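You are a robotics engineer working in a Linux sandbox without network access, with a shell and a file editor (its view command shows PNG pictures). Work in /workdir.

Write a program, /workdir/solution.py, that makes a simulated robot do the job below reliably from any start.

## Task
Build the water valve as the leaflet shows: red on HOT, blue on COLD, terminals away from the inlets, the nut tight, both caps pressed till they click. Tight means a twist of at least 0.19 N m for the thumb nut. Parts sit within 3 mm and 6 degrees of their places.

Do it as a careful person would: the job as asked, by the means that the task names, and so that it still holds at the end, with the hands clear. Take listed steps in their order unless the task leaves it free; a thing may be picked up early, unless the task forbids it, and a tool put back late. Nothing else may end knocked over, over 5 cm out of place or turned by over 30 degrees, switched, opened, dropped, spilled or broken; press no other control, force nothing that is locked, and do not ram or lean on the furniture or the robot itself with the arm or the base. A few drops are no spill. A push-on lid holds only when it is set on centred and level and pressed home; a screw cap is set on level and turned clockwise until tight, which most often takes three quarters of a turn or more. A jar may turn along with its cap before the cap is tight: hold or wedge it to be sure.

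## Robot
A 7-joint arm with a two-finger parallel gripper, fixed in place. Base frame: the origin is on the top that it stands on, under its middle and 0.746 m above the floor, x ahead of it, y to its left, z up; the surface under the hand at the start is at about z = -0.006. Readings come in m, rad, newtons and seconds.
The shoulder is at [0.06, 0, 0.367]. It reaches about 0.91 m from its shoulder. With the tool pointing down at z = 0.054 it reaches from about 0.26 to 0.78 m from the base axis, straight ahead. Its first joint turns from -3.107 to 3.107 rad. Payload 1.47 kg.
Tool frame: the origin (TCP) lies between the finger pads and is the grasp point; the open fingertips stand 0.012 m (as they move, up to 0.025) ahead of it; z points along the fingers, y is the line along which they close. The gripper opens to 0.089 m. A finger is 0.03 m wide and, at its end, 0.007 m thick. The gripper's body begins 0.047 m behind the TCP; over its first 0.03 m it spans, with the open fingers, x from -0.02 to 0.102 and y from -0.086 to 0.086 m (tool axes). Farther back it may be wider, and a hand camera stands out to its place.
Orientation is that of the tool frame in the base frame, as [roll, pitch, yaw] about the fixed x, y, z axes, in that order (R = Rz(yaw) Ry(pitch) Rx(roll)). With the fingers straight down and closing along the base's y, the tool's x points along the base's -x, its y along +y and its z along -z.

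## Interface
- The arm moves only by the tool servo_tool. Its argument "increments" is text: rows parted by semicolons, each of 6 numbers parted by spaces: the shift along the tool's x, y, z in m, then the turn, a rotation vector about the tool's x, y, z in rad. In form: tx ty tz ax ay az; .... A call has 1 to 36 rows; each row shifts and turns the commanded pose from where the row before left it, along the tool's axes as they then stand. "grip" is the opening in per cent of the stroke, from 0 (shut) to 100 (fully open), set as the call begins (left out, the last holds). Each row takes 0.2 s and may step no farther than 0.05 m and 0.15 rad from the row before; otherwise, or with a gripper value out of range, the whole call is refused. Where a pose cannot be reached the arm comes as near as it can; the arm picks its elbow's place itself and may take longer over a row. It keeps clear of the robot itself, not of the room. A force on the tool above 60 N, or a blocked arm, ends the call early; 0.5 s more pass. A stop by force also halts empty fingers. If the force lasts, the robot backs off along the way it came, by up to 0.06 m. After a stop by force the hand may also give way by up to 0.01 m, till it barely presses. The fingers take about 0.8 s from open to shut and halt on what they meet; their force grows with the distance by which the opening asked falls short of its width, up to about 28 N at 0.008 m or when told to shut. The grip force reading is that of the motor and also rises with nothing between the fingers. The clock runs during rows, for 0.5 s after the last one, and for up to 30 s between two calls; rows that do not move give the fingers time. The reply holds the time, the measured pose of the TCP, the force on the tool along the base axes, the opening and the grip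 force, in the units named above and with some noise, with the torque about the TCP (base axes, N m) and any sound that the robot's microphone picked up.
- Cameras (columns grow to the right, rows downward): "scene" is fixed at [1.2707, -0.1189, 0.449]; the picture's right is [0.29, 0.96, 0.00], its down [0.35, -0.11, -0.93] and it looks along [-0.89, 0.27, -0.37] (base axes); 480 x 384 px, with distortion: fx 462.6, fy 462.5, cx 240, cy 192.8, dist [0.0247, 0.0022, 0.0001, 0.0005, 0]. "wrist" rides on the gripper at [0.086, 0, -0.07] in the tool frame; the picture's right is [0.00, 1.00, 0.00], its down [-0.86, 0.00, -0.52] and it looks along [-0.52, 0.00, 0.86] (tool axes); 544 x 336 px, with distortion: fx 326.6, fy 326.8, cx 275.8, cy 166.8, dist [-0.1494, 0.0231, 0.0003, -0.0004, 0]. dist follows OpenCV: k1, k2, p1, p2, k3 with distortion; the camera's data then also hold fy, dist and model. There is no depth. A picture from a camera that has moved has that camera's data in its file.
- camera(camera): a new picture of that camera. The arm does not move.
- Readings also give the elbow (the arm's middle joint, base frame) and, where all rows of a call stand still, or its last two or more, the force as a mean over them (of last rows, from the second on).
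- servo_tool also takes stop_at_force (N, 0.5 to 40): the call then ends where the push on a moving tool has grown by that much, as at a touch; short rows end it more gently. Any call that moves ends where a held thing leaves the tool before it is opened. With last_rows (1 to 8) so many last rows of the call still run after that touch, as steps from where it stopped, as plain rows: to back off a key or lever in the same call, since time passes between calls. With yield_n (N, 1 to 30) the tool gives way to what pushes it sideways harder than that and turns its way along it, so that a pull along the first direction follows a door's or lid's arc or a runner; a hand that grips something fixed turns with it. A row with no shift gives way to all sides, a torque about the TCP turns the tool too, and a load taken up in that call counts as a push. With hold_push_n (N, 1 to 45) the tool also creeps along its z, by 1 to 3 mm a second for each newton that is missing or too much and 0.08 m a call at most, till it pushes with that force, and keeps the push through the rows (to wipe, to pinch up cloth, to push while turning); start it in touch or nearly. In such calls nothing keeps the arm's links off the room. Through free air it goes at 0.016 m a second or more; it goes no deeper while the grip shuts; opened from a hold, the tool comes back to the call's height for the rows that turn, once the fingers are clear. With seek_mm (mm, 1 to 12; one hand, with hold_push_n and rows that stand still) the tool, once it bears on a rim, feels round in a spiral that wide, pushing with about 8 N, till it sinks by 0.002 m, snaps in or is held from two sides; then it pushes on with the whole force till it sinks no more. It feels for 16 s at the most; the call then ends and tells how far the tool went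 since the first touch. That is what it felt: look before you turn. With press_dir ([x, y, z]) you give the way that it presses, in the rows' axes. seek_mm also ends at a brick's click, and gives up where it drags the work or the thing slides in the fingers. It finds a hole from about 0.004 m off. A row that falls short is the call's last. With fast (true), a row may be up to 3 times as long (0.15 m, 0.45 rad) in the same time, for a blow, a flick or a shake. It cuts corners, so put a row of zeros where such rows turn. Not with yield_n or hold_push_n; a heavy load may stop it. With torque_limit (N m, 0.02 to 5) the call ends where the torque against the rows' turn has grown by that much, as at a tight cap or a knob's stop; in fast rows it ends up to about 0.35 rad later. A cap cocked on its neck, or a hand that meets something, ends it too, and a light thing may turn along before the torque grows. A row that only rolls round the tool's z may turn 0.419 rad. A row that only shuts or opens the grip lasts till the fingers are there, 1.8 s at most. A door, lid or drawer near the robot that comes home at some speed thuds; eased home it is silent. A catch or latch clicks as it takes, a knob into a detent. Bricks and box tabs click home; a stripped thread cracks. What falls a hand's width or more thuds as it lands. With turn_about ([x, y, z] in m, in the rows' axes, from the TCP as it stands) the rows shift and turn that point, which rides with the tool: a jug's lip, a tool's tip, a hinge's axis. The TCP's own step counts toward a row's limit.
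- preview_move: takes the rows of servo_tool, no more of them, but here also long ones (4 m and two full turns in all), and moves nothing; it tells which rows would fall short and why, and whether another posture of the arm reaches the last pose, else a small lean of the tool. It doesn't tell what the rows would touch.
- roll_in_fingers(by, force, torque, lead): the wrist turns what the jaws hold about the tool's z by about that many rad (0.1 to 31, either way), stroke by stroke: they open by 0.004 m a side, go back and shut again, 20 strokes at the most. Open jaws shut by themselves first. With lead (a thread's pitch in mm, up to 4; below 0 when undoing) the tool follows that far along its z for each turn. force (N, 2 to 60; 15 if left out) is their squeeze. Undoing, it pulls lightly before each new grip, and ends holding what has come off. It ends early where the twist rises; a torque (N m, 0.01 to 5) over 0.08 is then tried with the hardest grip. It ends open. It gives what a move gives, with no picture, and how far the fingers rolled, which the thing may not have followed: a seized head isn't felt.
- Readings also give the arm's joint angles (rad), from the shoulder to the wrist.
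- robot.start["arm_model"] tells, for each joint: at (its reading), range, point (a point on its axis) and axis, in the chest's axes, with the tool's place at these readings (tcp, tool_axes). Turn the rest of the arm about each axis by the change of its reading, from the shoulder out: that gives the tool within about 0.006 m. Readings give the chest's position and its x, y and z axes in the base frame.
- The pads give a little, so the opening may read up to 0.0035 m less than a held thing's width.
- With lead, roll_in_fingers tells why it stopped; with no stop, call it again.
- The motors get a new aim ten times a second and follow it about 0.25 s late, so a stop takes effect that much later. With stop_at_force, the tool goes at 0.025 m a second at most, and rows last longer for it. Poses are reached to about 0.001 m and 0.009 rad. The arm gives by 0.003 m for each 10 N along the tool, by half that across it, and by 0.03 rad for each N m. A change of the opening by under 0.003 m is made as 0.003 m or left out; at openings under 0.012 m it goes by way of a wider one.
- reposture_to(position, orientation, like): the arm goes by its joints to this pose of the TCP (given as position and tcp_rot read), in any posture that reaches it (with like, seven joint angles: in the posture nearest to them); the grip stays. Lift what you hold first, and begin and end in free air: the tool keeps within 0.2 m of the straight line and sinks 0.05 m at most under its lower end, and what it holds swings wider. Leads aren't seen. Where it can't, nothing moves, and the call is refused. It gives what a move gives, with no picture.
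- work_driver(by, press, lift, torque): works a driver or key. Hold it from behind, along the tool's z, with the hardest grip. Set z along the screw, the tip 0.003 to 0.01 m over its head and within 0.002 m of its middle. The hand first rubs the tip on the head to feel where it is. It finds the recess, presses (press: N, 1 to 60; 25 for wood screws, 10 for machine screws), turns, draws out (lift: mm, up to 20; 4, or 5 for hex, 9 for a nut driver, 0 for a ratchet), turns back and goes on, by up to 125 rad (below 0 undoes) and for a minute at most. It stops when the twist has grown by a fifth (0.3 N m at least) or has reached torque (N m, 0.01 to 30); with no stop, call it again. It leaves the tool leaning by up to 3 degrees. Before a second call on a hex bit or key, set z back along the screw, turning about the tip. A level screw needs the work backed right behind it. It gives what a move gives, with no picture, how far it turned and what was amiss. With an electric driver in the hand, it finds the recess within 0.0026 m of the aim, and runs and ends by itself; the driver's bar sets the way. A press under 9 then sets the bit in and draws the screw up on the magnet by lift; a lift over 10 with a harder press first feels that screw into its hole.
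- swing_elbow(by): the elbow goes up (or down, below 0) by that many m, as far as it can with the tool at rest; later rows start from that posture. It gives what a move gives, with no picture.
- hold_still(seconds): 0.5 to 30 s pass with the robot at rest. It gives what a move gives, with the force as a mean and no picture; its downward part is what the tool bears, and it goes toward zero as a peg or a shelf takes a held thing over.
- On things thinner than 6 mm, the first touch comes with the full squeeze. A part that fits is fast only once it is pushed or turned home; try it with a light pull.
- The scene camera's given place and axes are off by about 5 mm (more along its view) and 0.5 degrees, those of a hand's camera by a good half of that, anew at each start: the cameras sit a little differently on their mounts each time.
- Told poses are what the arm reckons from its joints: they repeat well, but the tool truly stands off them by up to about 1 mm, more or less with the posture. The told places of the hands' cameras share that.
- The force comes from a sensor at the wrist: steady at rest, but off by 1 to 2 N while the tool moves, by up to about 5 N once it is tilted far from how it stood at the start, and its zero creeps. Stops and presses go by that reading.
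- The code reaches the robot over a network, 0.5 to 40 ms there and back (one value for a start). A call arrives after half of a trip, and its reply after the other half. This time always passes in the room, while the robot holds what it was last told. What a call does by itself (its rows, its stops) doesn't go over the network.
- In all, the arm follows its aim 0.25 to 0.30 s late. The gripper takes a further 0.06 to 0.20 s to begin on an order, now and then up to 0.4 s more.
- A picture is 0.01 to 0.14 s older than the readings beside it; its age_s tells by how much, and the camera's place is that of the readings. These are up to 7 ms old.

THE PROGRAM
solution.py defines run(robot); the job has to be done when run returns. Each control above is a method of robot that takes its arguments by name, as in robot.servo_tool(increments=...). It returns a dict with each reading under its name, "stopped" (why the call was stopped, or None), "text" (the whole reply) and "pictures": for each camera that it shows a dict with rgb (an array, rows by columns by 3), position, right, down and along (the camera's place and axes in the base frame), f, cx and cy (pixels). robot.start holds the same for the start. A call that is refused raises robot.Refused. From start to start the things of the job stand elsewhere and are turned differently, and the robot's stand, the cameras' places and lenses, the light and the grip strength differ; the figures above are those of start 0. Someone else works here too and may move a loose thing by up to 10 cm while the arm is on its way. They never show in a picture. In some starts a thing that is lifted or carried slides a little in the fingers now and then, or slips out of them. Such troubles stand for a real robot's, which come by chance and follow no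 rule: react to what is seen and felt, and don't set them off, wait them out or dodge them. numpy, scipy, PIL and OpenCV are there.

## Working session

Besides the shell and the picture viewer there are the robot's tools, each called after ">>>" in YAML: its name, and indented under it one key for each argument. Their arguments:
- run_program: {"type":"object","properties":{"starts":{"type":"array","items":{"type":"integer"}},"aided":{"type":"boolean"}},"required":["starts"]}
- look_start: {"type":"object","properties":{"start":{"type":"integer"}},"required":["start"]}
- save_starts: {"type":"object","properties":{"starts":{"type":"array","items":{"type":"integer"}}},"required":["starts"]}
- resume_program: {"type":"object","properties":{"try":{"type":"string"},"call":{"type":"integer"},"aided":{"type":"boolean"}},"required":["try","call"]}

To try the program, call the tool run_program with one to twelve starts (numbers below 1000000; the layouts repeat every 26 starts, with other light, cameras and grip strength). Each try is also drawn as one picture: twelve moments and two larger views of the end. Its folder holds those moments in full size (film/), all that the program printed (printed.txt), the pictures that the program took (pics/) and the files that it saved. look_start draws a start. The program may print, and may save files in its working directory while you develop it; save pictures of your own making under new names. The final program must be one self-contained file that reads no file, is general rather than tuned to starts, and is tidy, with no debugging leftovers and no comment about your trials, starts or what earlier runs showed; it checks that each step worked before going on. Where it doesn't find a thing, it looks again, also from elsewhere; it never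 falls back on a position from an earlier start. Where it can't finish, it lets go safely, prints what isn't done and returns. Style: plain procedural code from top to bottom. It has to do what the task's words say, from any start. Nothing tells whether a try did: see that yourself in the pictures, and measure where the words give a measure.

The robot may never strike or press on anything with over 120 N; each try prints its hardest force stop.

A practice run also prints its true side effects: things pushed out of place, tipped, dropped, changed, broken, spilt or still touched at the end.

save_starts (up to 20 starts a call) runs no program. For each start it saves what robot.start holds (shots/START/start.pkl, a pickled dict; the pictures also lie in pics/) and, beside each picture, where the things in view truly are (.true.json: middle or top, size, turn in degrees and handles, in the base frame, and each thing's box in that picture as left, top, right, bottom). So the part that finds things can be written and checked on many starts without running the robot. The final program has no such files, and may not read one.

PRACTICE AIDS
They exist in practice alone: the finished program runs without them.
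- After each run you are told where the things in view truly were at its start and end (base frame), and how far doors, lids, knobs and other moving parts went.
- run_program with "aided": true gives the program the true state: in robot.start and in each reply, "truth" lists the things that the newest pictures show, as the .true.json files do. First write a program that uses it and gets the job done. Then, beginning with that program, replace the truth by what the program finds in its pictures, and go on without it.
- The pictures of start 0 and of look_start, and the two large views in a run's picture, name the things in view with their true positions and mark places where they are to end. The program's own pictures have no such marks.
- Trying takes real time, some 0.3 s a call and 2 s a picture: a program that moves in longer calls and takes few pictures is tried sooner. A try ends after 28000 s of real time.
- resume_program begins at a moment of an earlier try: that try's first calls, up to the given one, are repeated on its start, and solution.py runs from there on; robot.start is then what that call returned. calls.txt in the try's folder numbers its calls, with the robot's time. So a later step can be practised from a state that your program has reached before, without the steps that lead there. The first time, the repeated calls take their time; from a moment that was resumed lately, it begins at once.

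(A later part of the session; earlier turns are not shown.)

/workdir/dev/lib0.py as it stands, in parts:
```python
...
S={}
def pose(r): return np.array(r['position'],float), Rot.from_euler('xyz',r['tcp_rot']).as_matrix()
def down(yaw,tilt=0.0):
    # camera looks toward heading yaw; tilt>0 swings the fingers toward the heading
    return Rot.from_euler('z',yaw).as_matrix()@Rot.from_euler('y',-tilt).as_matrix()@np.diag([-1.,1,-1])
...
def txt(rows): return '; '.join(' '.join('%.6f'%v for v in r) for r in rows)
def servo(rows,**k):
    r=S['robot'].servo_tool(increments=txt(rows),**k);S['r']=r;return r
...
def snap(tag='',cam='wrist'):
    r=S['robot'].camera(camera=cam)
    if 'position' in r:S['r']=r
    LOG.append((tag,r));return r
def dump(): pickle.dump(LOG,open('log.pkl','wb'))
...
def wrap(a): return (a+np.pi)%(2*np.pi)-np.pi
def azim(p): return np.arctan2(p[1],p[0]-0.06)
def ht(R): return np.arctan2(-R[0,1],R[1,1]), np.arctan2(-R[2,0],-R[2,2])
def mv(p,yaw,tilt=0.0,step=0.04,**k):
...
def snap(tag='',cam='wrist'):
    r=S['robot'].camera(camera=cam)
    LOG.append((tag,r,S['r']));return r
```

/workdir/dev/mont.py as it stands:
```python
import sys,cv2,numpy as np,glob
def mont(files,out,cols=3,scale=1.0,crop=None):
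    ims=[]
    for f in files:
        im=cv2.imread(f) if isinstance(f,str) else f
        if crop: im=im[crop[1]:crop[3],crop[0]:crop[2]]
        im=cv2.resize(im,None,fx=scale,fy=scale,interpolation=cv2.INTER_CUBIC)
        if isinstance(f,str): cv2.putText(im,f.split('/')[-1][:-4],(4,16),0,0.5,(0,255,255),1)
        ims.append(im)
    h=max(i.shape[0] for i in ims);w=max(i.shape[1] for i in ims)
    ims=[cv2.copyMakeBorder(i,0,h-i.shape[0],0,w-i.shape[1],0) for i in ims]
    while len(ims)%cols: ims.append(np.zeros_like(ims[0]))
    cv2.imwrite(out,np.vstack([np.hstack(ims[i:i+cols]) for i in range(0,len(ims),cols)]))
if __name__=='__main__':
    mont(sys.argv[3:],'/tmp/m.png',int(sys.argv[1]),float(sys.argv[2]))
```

View /tmp/m.png

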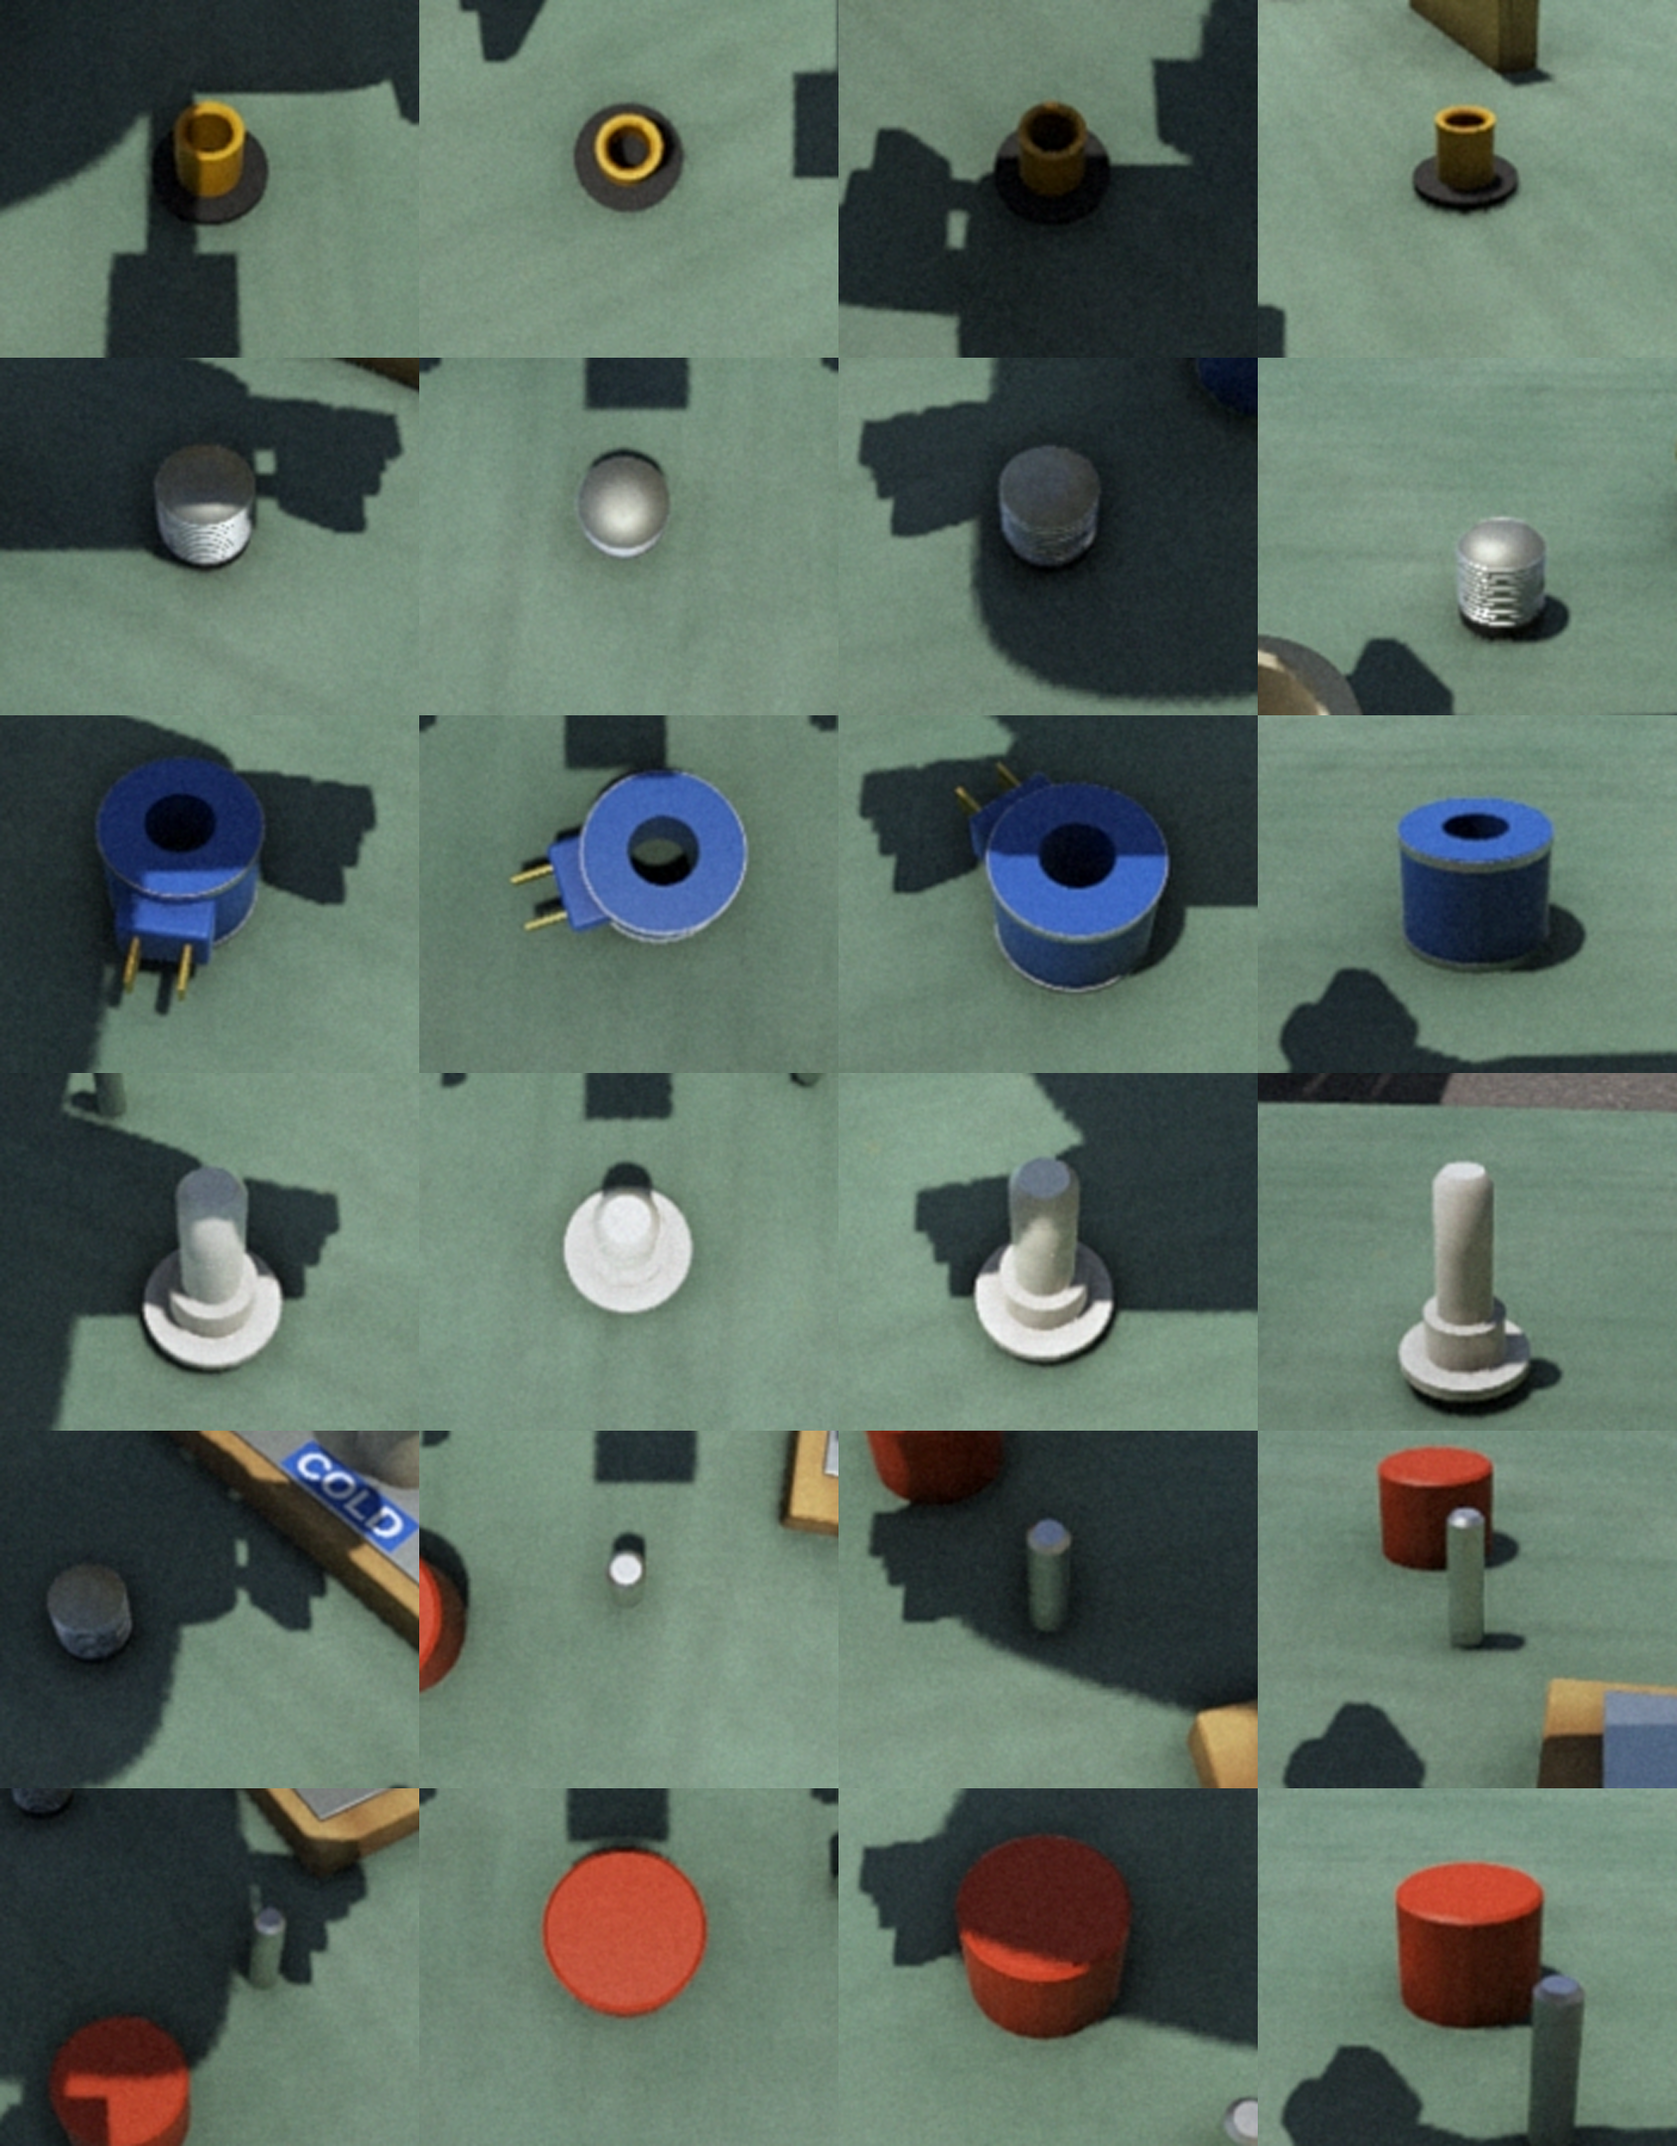

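View /workdir/runs/005_start0/film.png

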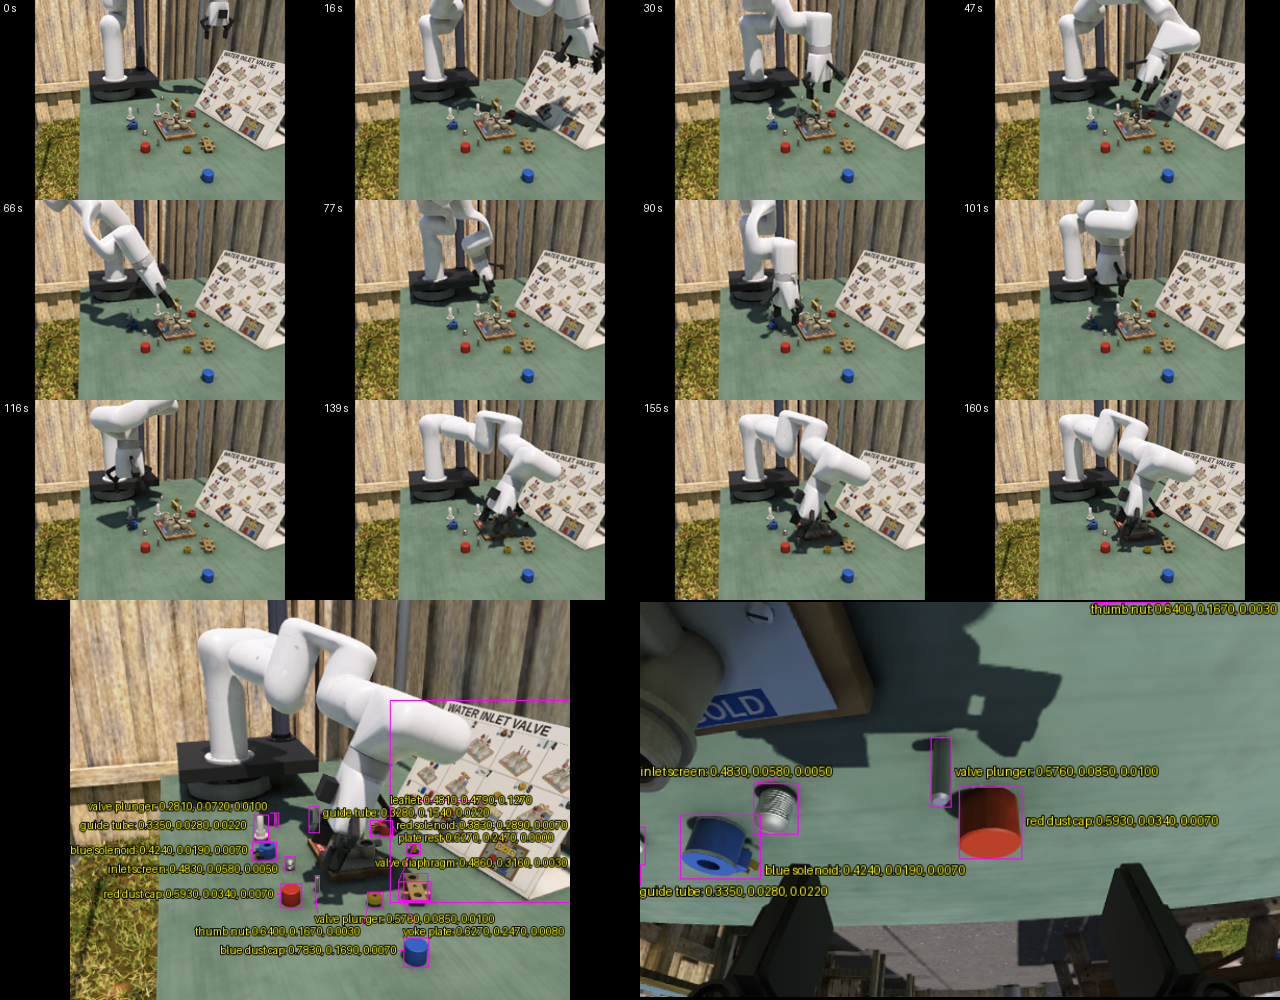

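```bash
cd /workdir/dev; cat > geo.py <<'E'
import numpy as np, cv2, pickle
from scipy.spatial.transform import Rotation as Rot
from scipy.optimize import least_squares
def cam(p,cal=np.zeros(6)):
    R=np.array([p['right'],p['down'],p['along']],float).T
    u,_,vt=np.linalg.svd(R);R=u@vt
    return np.array(p['position'])+R@cal[:3], R@Rot.from_rotvec(cal[3:6]).as_matrix()
def proj(p,X,cal=np.zeros(6)):
    c,R=cam(p,cal);Y=(np.asarray(X)-c)@R
    x=Y[...,0]/Y[...,2];y=Y[...,1]/Y[...,2];r2=x*x+y*y
    k1,k2,p1,p2,k3=p['dist'];g=1+k1*r2+k2*r2**2+k3*r2**3
    fs=1+(cal[6] if len(cal)>6 else 0)
    return np.stack([fs*p['f']*(x*g+2*p1*x*y+p2*(r2+2*x*x))+p['cx'],fs*p['fy']*(y*g+p1*(r2+2*y*y)+2*p2*x*y)+p['cy']],-1)
def ray(p,uv,cal=np.zeros(6)):
    K=np.array([[p['f'],0,p['cx']],[0,p['fy'],p['cy']],[0,0,1]])
    n=cv2.undistortPointsIter(np.array(uv,float).reshape(-1,1,2),K,np.array(p['dist'],float),None,None,(3,30,1e-9)).reshape(-1,2)
    c,R=cam(p,cal);d=np.c_[n,np.ones(len(n))]@R.T
    return c,d/np.linalg.norm(d,axis=1)[:,None]
def onz(p,uv,z,cal=np.zeros(6)):
    c,d=ray(p,uv,cal);return c+d*((z-c[2])/d[:,2])[:,None]
def tri(obs,cal=np.zeros(6)):
    A=np.zeros((3,3));b=np.zeros(3)
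    for p,uv in obs:
        c,d=ray(p,uv,cal);M=np.eye(3)-np.outer(d[0],d[0]);A+=M;b+=M@c
    return np.linalg.solve(A,b)
E
cat > /tmp/a.py <<'E'
import sys;sys.path.insert(0,'/workdir/dev')
from geo import *
L=pickle.load(open('/workdir/runs/005_start0/log.pkl','rb'))
B=[r['pictures']['wrist'] for t,r,_ in L if t=='body']
print({k:v for k,v in B[0].items() if k!='rgb'})
s=2040/1932
def o(x,y):
    x*=s;y*=s;i=int(y//504)*4+int(x//510);u=(x%510)/1.5+100;v=(y%504)/1.5
    return B[i],[543-u,335-v]
for n,pts in dict(cupH=[(206,201),(1717,289),(691,1143),(1175,1212),(1700,1208)],cupC=[(323,201),(1589,289),(814,1143),(1287,1212),(819,291),(301,1779)],inH=[(201,284),(1716,180),(688,1259),(1166,1245),(652,232)],inC=[(343,281),(1596,180),(826,1259),(1309,1245),(714,343),(165,1745)],stud=[(273,115),(1643,218),(766,1104),(1236,1109),(301,1615),(1158,778)],
  plFL=[(116,381),(610,1315),(1060,1376)],plFR=[(421,376),(894,1315),(1414,1376)],plBL=[(138,197),(611,1110),(1809,358)],plBR=[(385,196),(889,1110),(1509,359)],bFL=[(96,391),(592,1326),(1034,1391)],bBR=[(398,184),(906,1094),(1488,380)],hot=[(208,364),(694,1304),(1166,1364)],cold=[(332,363),(812,1302),(1310,1362)]).items():
    print(n,(tri([o(*q) for q in pts])*1000).round(1))
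# platform
import json
for i,pts in ((0,[(104,163),(238,151),(217,130),(104,138)]),):
    p=pickle.load(open(f'/workdir/shots/{i}/start.pkl','rb'))['pictures']['scene'];print(onz(p,pts,0.1).round(3))
p=pickle.load(open(f'/workdir/shots/6/start.pkl','rb'))['pictures']['scene'];print(onz(p,[(999-960,568-384),(1115-960,569-384),(1131-960,523-384)],0.1).round(3))
p=pickle.load(open(f'/workdir/shots/9/start.pkl','rb'))['pictures']['scene'];print(onz(p,[(533-480,912-768),(565-480,935-768),(683-480,898-768)],0.1).round(3))
import os
for i in range(26):
    f=f'/workdir/shots/{i}/pics/000_scene.true.json'
    if os.path.exists(f):
        for th in json.load(open(f))['things']:
            r=np.hypot(th['centre'][0]-0.06,th['centre'][1])
            if r<0.225 or r>0.70: print(i,th['name'],th['centre'][:2],round(r,3),th['yaw'])
E
python3 /tmp/a.py
```

```text
{'position': array([0.4573, 0.0701, 0.2195]), 'right': array([-1.    ,  0.0073,  0.0023]), 'down': array([0.0074, 0.856 , 0.517 ]), 'along': array([ 0.0018,  0.517 , -0.856 ]), 'f': 326.6, 'cx': 275.8, 'cy': 166.8, 'fy': 326.8, 'dist': array([-0.1494,  0.0231,  0.0003, -0.0004,  0.    ]), 'model': 'radial', 'age_s': 0.08}
cupH [443.8 203.7  35.6]
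cupC [500.3 204.1  35.5]
inH [443.8 153.1  48.9]
inC [500.4 153.   50.3]
stud [472.3 204.4  90.7]
plFL [402.  122.6   8.8]
plFR [542.8 122.    9.4]
plBL [400.3 227.3   6.7]
plBR [544.3 227.6   5.5]
bFL [392.4 117.2   6.5]
bBR [554.5 237.5   3.7]
hot [443.9 129.2  10.8]
cold [501.2 129.4  11. ]
[[ 0.133 -0.119  0.1  ]
 [ 0.129  0.226  0.1  ]
 [-0.115  0.231  0.1  ]
 [-0.116 -0.111  0.1  ]]
[[-0.143 -0.095  0.1  ]
 [ 0.154 -0.086  0.1  ]
 [ 0.137  0.253  0.1  ]]
[[-0.163 -0.12   0.1  ]
 [ 0.029 -0.186  0.1  ]
 [ 0.143  0.174  0.1  ]]
0 blue dust cap [0.783, 0.169] 0.742 -88.0
1 valve plunger [0.269, 0.013] 0.209 -154.0
1 inlet screen [0.173, 0.153] 0.19 -20.0
1 blue dust cap [0.795, 0.029] 0.736 25.0
2 yoke plate [0.681, 0.343] 0.709 25.0
2 red dust cap [0.801, 0.259] 0.785 -77.0
3 valve plunger [0.776, 0.245] 0.757 -111.0
3 blue solenoid [0.141, -0.188] 0.205 -32.0
3 thumb nut [0.159, -0.092] 0.135 166.0
4 valve plunger [0.196, 0.027] 0.139 70.0
4 blue solenoid [0.824, 0.188] 0.787 13.0
4 red dust cap [0.87, 0.025] 0.81 -8.0
5 valve plunger [0.761, -0.214] 0.733 -61.0
6 guide tube [0.255, -0.043] 0.2 108.0
6 inlet screen [0.249, 0.113] 0.22 70.0
7 guide tube [0.194, 0.169] 0.216 70.0
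7 red dust cap [0.702, 0.359] 0.736 -109.0
7 thumb nut [0.786, 0.123] 0.736 121.0
8 valve plunger [0.717, 0.425] 0.782 88.0
8 valve plunger [0.609, 0.443] 0.705 -32.0
8 thumb nut [0.208, -0.032] 0.151 104.0
9 red solenoid [0.681, -0.335] 0.706 11.0
9 valve diaphragm [0.224, 0.014] 0.165 122.0
10 red solenoid [0.779, 0.23] 0.755 -150.0
10 blue solenoid [0.722, 0.334] 0.741 -83.0
11 red solenoid [0.773, 0.198] 0.74 48.0
11 guide tube [0.21, 0.119] 0.191 31.0
11 red dust cap [0.727, 0.328] 0.743 97.0
12 inlet screen [0.208, 0.137] 0.202 43.0
12 red dust cap [0.729, 0.454] 0.809 137.0
12 blue dust cap [0.779, 0.363] 0.805 -39.0
13 red solenoid [0.75, -0.299] 0.752 91.0
14 yoke plate [0.779, 0.295] 0.777 -7.0
14 red dust cap [0.864, 0.122] 0.813 10.0
14 thumb nut [0.821, 0.178] 0.782 166.0
15 red dust cap [0.811, 0.283] 0.803 26.0
15 blue dust cap [0.734, 0.242] 0.716 -98.0
16 guide tube [0.246, 0.039] 0.19 -174.0
17 blue solenoid [0.176, -0.066] 0.133 37.0
17 inlet screen [0.863, -0.171] 0.821 173.0
20 inlet screen [0.152, 0.112] 0.145 -31.0
20 red dust cap [0.738, 0.177] 0.701 50.0
21 yoke plate [0.762, 0.17] 0.722 20.0
21 red dust cap [0.818, 0.276] 0.807 161.0
21 blue dust cap [0.867, 0.045] 0.808 -170.0
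22 red dust cap [0.735, 0.421] 0.796 133.0
22 blue dust cap [0.788, 0.145] 0.742 -173.0
23 yoke plate [0.741, 0.373] 0.776 12.0
23 leaflet [0.507, 0.559] 0.716 -9.0
```

```bash
cd /workdir/dev; cat > fitdev.py <<'E'
from geo import *
from mont import mont
def feat(p):
    if 'feat' not in p:
        p['feat']=cv2.GaussianBlur(p['rgb'].astype(np.float32),(0,0),0.6)
    return p['feat']
def circ(c,r,n=48):
    a=np.arange(n)*2*np.pi/n
    return np.array(c)+r*np.c_[np.cos(a),np.sin(a),0*a],np.c_[-np.sin(a),np.cos(a),0*a]
def line(a,b,n=10):
    a=np.array(a,float);b=np.array(b,float);s=(np.arange(n)+.5)/n
    return a+np.outer(s,b-a),np.tile((b-a)/np.linalg.norm(b-a),(n,1))
def rect(x0,x1,y0,y1,z,n=10):
    c=[(x0,y0,z),(x1,y0,z),(x1,y1,z),(x0,y1,z)]
    return cat([line(c[i],c[(i+1)%4],n) for i in range(4)])
def cat(l): return np.vstack([a for a,b in l]),np.vstack([b for a,b in l])
def hidden(P,eye,cyls):
    d=eye-P;d/=np.linalg.norm(d,axis=1)[:,None]
    Q=P[:,None]+d[:,None]*np.r_[np.arange(0.8,6,0.6),np.arange(6,100,1.5)][:,None]
    h=np.zeros(len(P),bool)
    for x,y,ri,ro,z0,z1 in cyls:
        r=np.hypot(Q[...,0]-x,Q[...,1]-y);h|=((r>=ri)&(r<ro-0.02)&(Q[...,2]>z0)&(Q[...,2]<z1)).any(1)
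    return h
def search(p,uv,n,k):
    s=np.arange(-k-1,k+1.01,0.25);t=np.c_[-n[:,1],n[:,0]]
    pr=0
    for o in(-1,0,1):
        g=(uv[:,None]+n[:,None]*s[:,None]+o*t[:,None]).astype(np.float32)
        pr=pr+cv2.remap(feat(p),g[...,0],g[...,1],cv2.INTER_CUBIC,borderMode=cv2.BORDER_REPLICATE)/3
    e=np.linalg.norm(pr[:,6:]-pr[:,:-6],axis=2);s=s[3:-3]
    pk=(e[:,1:-1]>=e[:,:-2])&(e[:,1:-1]>e[:,2:])
    v=e[:,1:-1]*pk*np.exp(-(s[1:-1]/k)**2);j=v.argmax(1)+1;i=np.arange(len(j))
    a,b,c=e[i,j-1],e[i,j],e[i,j+1]
    return s[j]+0.125*(a-c)/np.minimum(a-2*b+c,-1e-6)*(v.max(1)>0),v.max(1)
def fit(pics,model,x0,free,ks=(6,4,2.5,1.5,1.5),out=None,crop=None,scale=2,cols=4):
    # model(x,pic)-> P(mm world),T,visible
    x=dict(x0)
    def calv(x): return np.array([x['c0']/1e3,x['c1']/1e3,x['c2']/1e3,x['c3']/1e3,x['c4']/1e3,x['c5']/1e3,x['c6']/1e3])
    for k in ks:
        obs=[]
        for p in pics:
            P,T,vis=model(x,p,True);uv=proj(p,P/1e3,calv(x));t=proj(p,(P+T*0.1)/1e3,calv(x))-uv;t/=np.linalg.norm(t,axis=1)[:,None];n=np.c_[t[:,1],-t[:,0]]
            d,e=search(p,uv,n,k)
            ok=vis&(e>8)&(uv[:,0]>4)&(uv[:,0]<540)&(uv[:,1]>4)&(uv[:,1]<332)
            obs.append((ok,(uv+n*d[:,None])[ok],n[ok]))
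        def res(v):
            y=dict(x);y.update(zip(free,v))
            return np.concatenate([((proj(p,model(y,p,False)[0][ok]/1e3,calv(y))-q)*n).sum(1) for p,(ok,q,n) in zip(pics,obs)]+[(v-np.array([x0[f] for f in free]))*0.02])
        s=least_squares(res,[x[f] for f in free],loss='cauchy',f_scale=k/5,x_scale=1.0,diff_step=None,max_nfev=15)
        x.update(zip(free,s.x))
    print('med res',np.median(abs(s.fun)).round(3),len(s.fun),{f:round(float(x[f]),2) for f in free})
    if out:
        ims=[]
        for p in pics:
            im=cv2.resize(p['rgb'][...,::-1].copy(),None,fx=scale,fy=scale,interpolation=cv2.INTER_CUBIC)
            P,T,vis=model(x,p,True);uv=proj(p,P[vis]/1e3,calv(x))
            for q in uv: cv2.circle(im,tuple(np.round((q+.5)*scale-.5).astype(int)),1,(255,0,255),-1)
            c=((uv.min(0)+uv.max(0))/2*scale)
            im=cv2.getRectSubPix(im,(int(crop[0]*scale),int(crop[1]*scale)),tuple(np.round(c).tolist()))
            ims.append(im[::-1,::-1].copy())
        mont(ims,out,cols)
    return x
E
cat > fv.py <<'E'
from fitdev import *
L=pickle.load(open('/workdir/runs/005_start0/log.pkl','rb'))
B=[r['pictures']['wrist'] for t,r,_ in L if t=='body']
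def model(x,p,v):
    l=[];cy=[]
    for s in(-1,1):
        u=s*x['a']
        l+=[circ((u,0,x['zc']),x['rco']),circ((u,0,x['zc']),x['rci']),circ((u,0,x['zf']),x['rf']),circ((u,-x['b'],x['zi']),x['rio']),circ((u,-x['b'],x['zi']),x['rii']),circ((u,-x['b'],x['zd']),x['rd']),circ((u,-x['b'],x['zk']),x['rk']),
            rect(u-x['lw'],u+x['lw'],x['l0'],x['l1'],x['zp'])]
        cy+=[(u,0,x['rci'],x['rco'],0,x['zc']),(u,-x['b'],x['rii'],x['rio'],0,x['zi']),(u,-x['b'],x['rii'],x['rk'],x['zk']-3,x['zk'])]
    l+=[rect(-x['pw'],x['pw'],x['p0'],x['p1'],x['zp'],20),rect(-x['bw'],x['bw'],x['b0'],x['b1'],x['zb'],20),circ((0,0,x['zs']),x['rs'],16)]
    cy+=[(0,0,0,5,0,76),(0,0,0,3,0,89)]+[(0,v_,0,7,15,28) for v_ in range(8,44,4)]
    P,T=cat(l);R=Rot.from_euler('z',x['yaw']/1e3).as_matrix();o=np.array([x['x'],x['y'],0])
    vis=~hidden(P,R.T@(p['position']*1e3-o),cy) if v else None
    return P@R.T+o,T@R.T,vis
x=dict(x=472.1,y=204,yaw=0,a=28.2,b=51,zc=35.5,rco=16.5,rci=12.5,zf=27,rf=12.5,zi=49.5,rio=13.2,rii=10,zd=39,rd=5.5,zk=40,rk=15,lw=18,l0=-81,l1=-69,zp=9,pw=71,p0=-82,p1=23,bw=80,b0=-87,b1=33,zb=6,zs=91,rs=2.5,**{f'c{i}':0 for i in range(7)})
if __name__=='__main__':
    x=fit(B,model,x,['x','y','yaw','zc','zi','zp','zb','a','b']+[f'c{i}' for i in range(6)],ks=(6,4,3))
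    x=fit(B,model,x,[k for k in x if k!='c6'],ks=(4,3,2,1.5),out='/tmp/m.png',crop=(320,300),scale=2,cols=3)
    pickle.dump(x,open('v0.pkl','wb'))
    x=fit(B,model,x,list(x),ks=(1.5,))
E
time python3 fv.py; python3 -c "
import cv2;im=cv2.imread('/tmp/m.png');cv2.imwrite('/tmp/m.png',cv2.vconcat([im[:600],im[1200:2400]]))"
```

```text
med res 0.69 9391 {'x': 472.19, 'y': 204.48, 'yaw': 0.9, 'zc': 37.02, 'zi': 53.67, 'zp': 9.9, 'zb': 8.6, 'a': 28.62, 'b': 51.7, 'c0': 0.36, 'c1': -0.28, 'c2': -1.1, 'c3': -6.55, 'c4': -1.75, 'c5': 4.86}
med res 0.319 9719 {'x': 472.46, 'y': 204.66, 'yaw': 3.14, 'a': 29.16, 'b': 52.36, 'zc': 37.52, 'rco': 18.22, 'rci': 12.68, 'zf': 30.05, 'rf': 12.52, 'zi': 53.94, 'rio': 13.43, 'rii': 10.03, 'zd': 44.28, 'rd': 5.9, 'zk': 44.09, 'rk': 16.63, 'lw': 20.01, 'l0': -81.27, 'l1': -70.46, 'zp': 10.17, 'pw': 72.16, 'p0': -82.6, 'p1': 23.75, 'bw': 82.3, 'b0': -88.4, 'b1': 33.83, 'zb': 7.21, 'zs': 94.99, 'rs': 2.01, 'c0': -0.09, 'c1': 0.16, 'c2': -5.17, 'c3': -4.72, 'c4': 0.46, 'c5': 2.09}
med res 0.318 9706 {'x': 472.46, 'y': 204.64, 'yaw': 2.99, 'a': 29.14, 'b': 52.33, 'zc': 37.54, 'rco': 18.22, 'rci': 12.67, 'zf': 29.99, 'rf': 12.64, 'zi': 53.96, 'rio': 13.42, 'rii': 10.02, 'zd': 44.29, 'rd': 5.89, 'zk': 44.13, 'rk': 16.63, 'lw': 20.01, 'l0': -81.25, 'l1': -70.43, 'zp': 10.22, 'pw': 72.15, 'p0': -82.57, 'p1': 23.75, 'bw': 82.28, 'b0': -88.37, 'b1': 33.83, 'zb': 7.27, 'zs': 94.95, 'rs': 2.01, 'c0': -0.06, 'c1': 0.14, 'c2': -4.31, 'c3': -4.8, 'c4': 0.29, 'c5': 2.19, 'c6': -3.68}
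real	0m25.275s
user	0m32.490s
sys	0m0.213s
```

View /tmp/m.png

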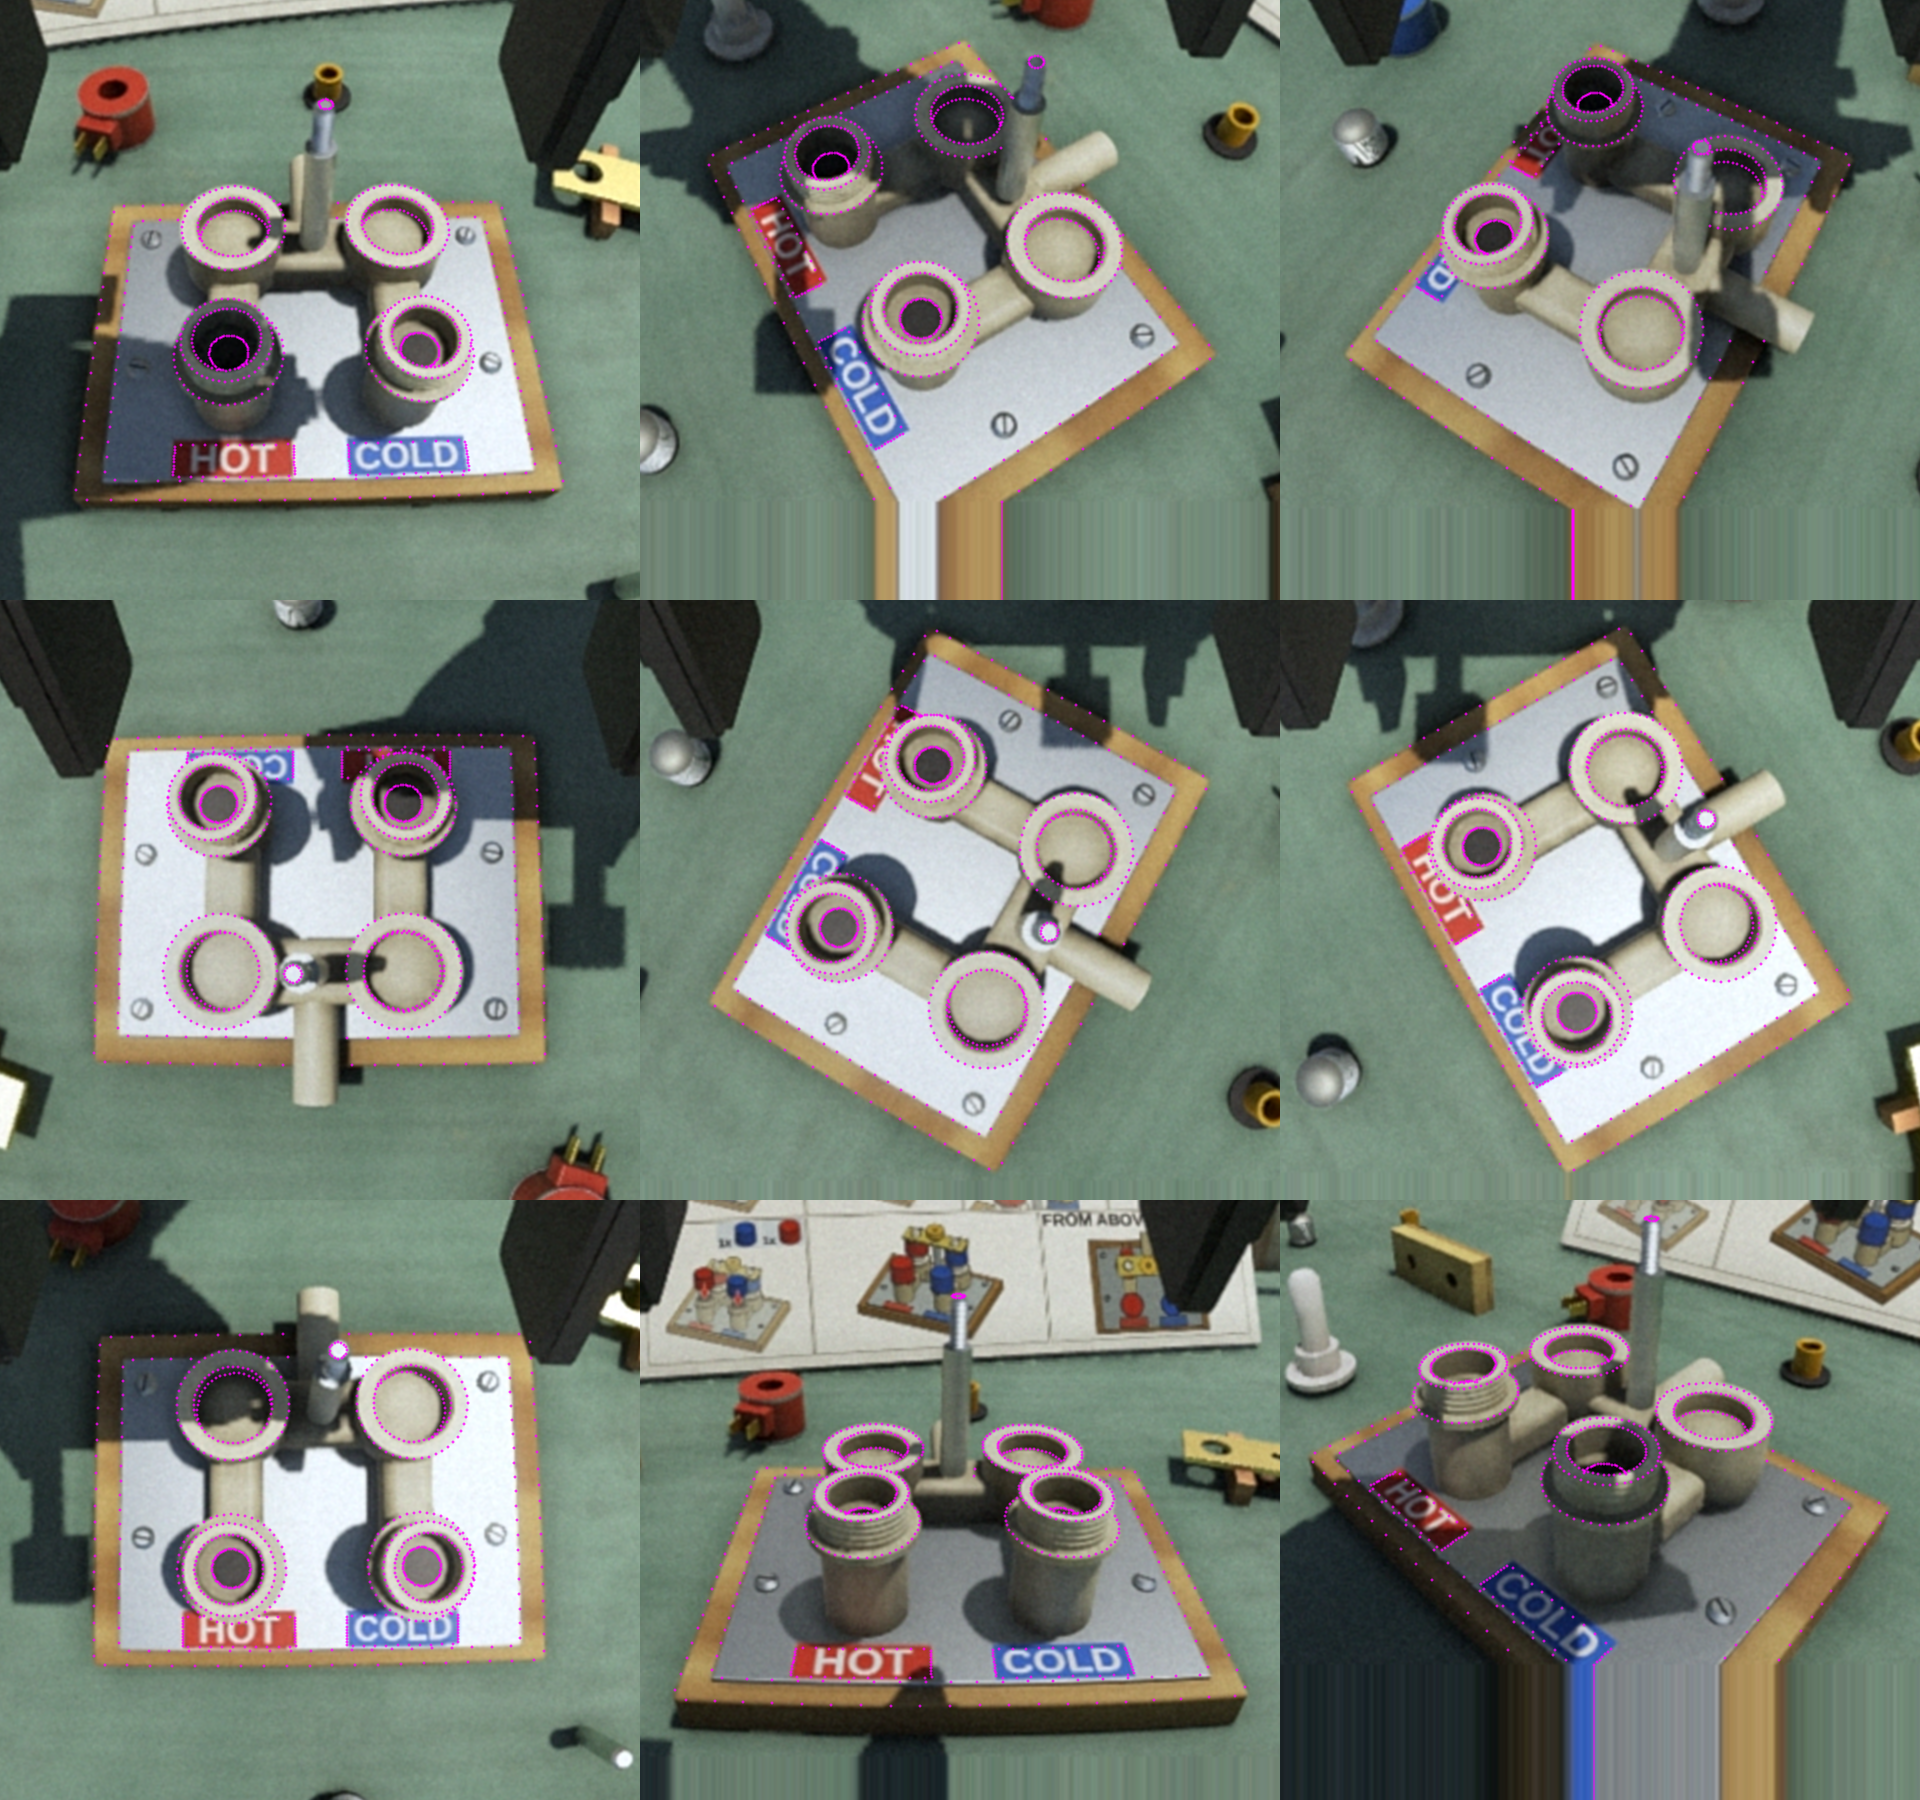

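```bash
cd /workdir/dev; cat >> lib0.py <<'E'
def planar(p,R):
    a=R[:,2];P=np.array(p)-0.2468*a-[0.06,0,0.367];az=np.arctan2(P[1],P[0])
    out=np.array([np.cos(az),np.sin(az),0]);th=np.arctan2(a@out,-a[2])
    r=P@out-0.076*np.cos(th);z=P[2]-0.076*np.sin(th);d=min(np.hypot(r,z),0.648)
    l1,l2=0.29767,0.35116
    inner=np.arccos(np.clip((l1*l1+l2*l2-d*d)/(2*l1*l2),-1,1));sh=np.arccos(np.clip((l1*l1+d*d-l2*l2)/(2*l1*d),-1,1))
    q2=np.arctan2(r,z)-sh-0.1773;q4=np.pi+0.1773+0.2225-inner;q6=np.pi-th-q2-q4
    return [az,q2,0,q4,0,q6,-wrap(ht(R)[0]-az-np.pi)]
def rp(p,yaw,tilt=0.0):
    R=down(yaw,tilt);p=np.array(p,float);q=planar(p,R);t=time.time()
    try: r=S['robot'].reposture_to(position=p.tolist(),orientation=Rot.from_matrix(R).as_euler('xyz').tolist(),like=[float(v) for v in q])
    except S['robot'].Refused as e:
        print('rp refused',p.round(3),round(yaw,2),tilt,e);return None
    S['r']=r;p1,R1=pose(r)
    print('rp',p.round(4),round(yaw,2),round(tilt,2),'err',((p1-p)*1000).round(1),Rot.from_matrix(R.T@R1).as_rotvec().round(4),r['stopped'],'t',r['time_s'],'q',r['joint angles'],'dq',np.abs(np.array(r['joint angles'])-q).max().round(3),'real',round(time.time()-t,1))
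    return r
def rview(target,yaw,tilt,dist):
    R=down(yaw,tilt)
    al=R@np.array([-0.5161,0,0.8566])
    cam=np.array(target)-al*dist
    r=rp(cam-R@np.array([0.086,0,-0.07]),yaw,tilt)
    if r: servo([np.zeros(6)])
    return r
E
cat > e3.py <<'E'
def run(robot):
    S['robot']=robot;S['r']=robot.start
    r=rp([0.4,0.1,0.33],np.pi);print(r['text'])
    r=robot.hold_still(seconds=0.5);print(r['position'],r['tcp_rot'])
    r=robot.hold_still(seconds=0.5);print(r['position'],r['tcp_rot'])
    for n,c,ys in (('nut',[0.64,0.167,0.003],(0,-1.5)),('yoke',[0.627,0.247,0.008],(0,-1.5)),('sol',[0.424,0.019,0.007],(0,-1.0,-2.0)),('tube',[0.335,0.028,0.025],(-1.5,)),('scr',[0.483,0.058,0.005],(-1.4,)),('plu',[0.576,0.085,0.01],(0,)),('cap',[0.593,0.034,0.007],(0,-1.5))):
        a=azim(c)+np.pi
        rp(np.array(c)+[0,0,0.17],a)
        for yaw,tilt,d in((a-1.2,0,0.17),(a,0,0.17),(a+1.2,0,0.17)):
            rview(c,yaw,tilt,d);snap(n)
        for y in ys:
            rp(np.array(c)+[0,0,0.17],a+y)
            if rview(c,a+y,0.65,0.17):snap(n)
        rp(np.array(c)+[0,0,0.17],a)
    # far
    for r,t in((0.70,0),(0.74,0.25),(0.78,0.45),(0.81,0.65),(0.821,0.75),(0.828,0.85)):
        az=-0.05;p=np.array([0.06+r*np.cos(az),r*np.sin(az),0.0]);R=down(az+np.pi,-t)
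        p=p-R[:,2]*0.012+[0,0,0.012]
        if rp(p+[0,0,0.08],az+np.pi,-t):
            mv(p+[0,0,0.04],az+np.pi,-t,step=0.02)
            print(robot.preview_move(increments=txt([np.r_[R.T@[0,0,-0.04],0,0,0]]))['text'])
            snap('far','scene')
    rp([0.4,0.1,0.33],np.pi)
    for x,y,t in((0.26,-0.03,0),(0.22,-0.03,0),(0.19,-0.03,0),(0.19,-0.03,0.3),(0.16,-0.09,0.2),(0.16,-0.09,0.4),(0.152,0.112,0.4),(0.152,0.112,0.6)):
        R=down(np.pi,t);p=np.array([x,y,0.03])
        rp([0.34,y,0.16],np.pi)
        if rp(p-R[:,2]*0.06+[0.02,0,0.03],np.pi,t):
            print(robot.preview_move(increments=txt([np.r_[R.T@(p-pose(S['r'])[0]),0,0,0]]))['text'])
            mv(p,np.pi,t,step=0.01,stop_at_force=8);snap('near','scene');snap('near')
            mv(p-R[:,2]*0.06+[0.02,0,0.03],np.pi,t)
    dump()
E
cat lib0.py e3.py > ../solution.py
```

```text
(no output)
```

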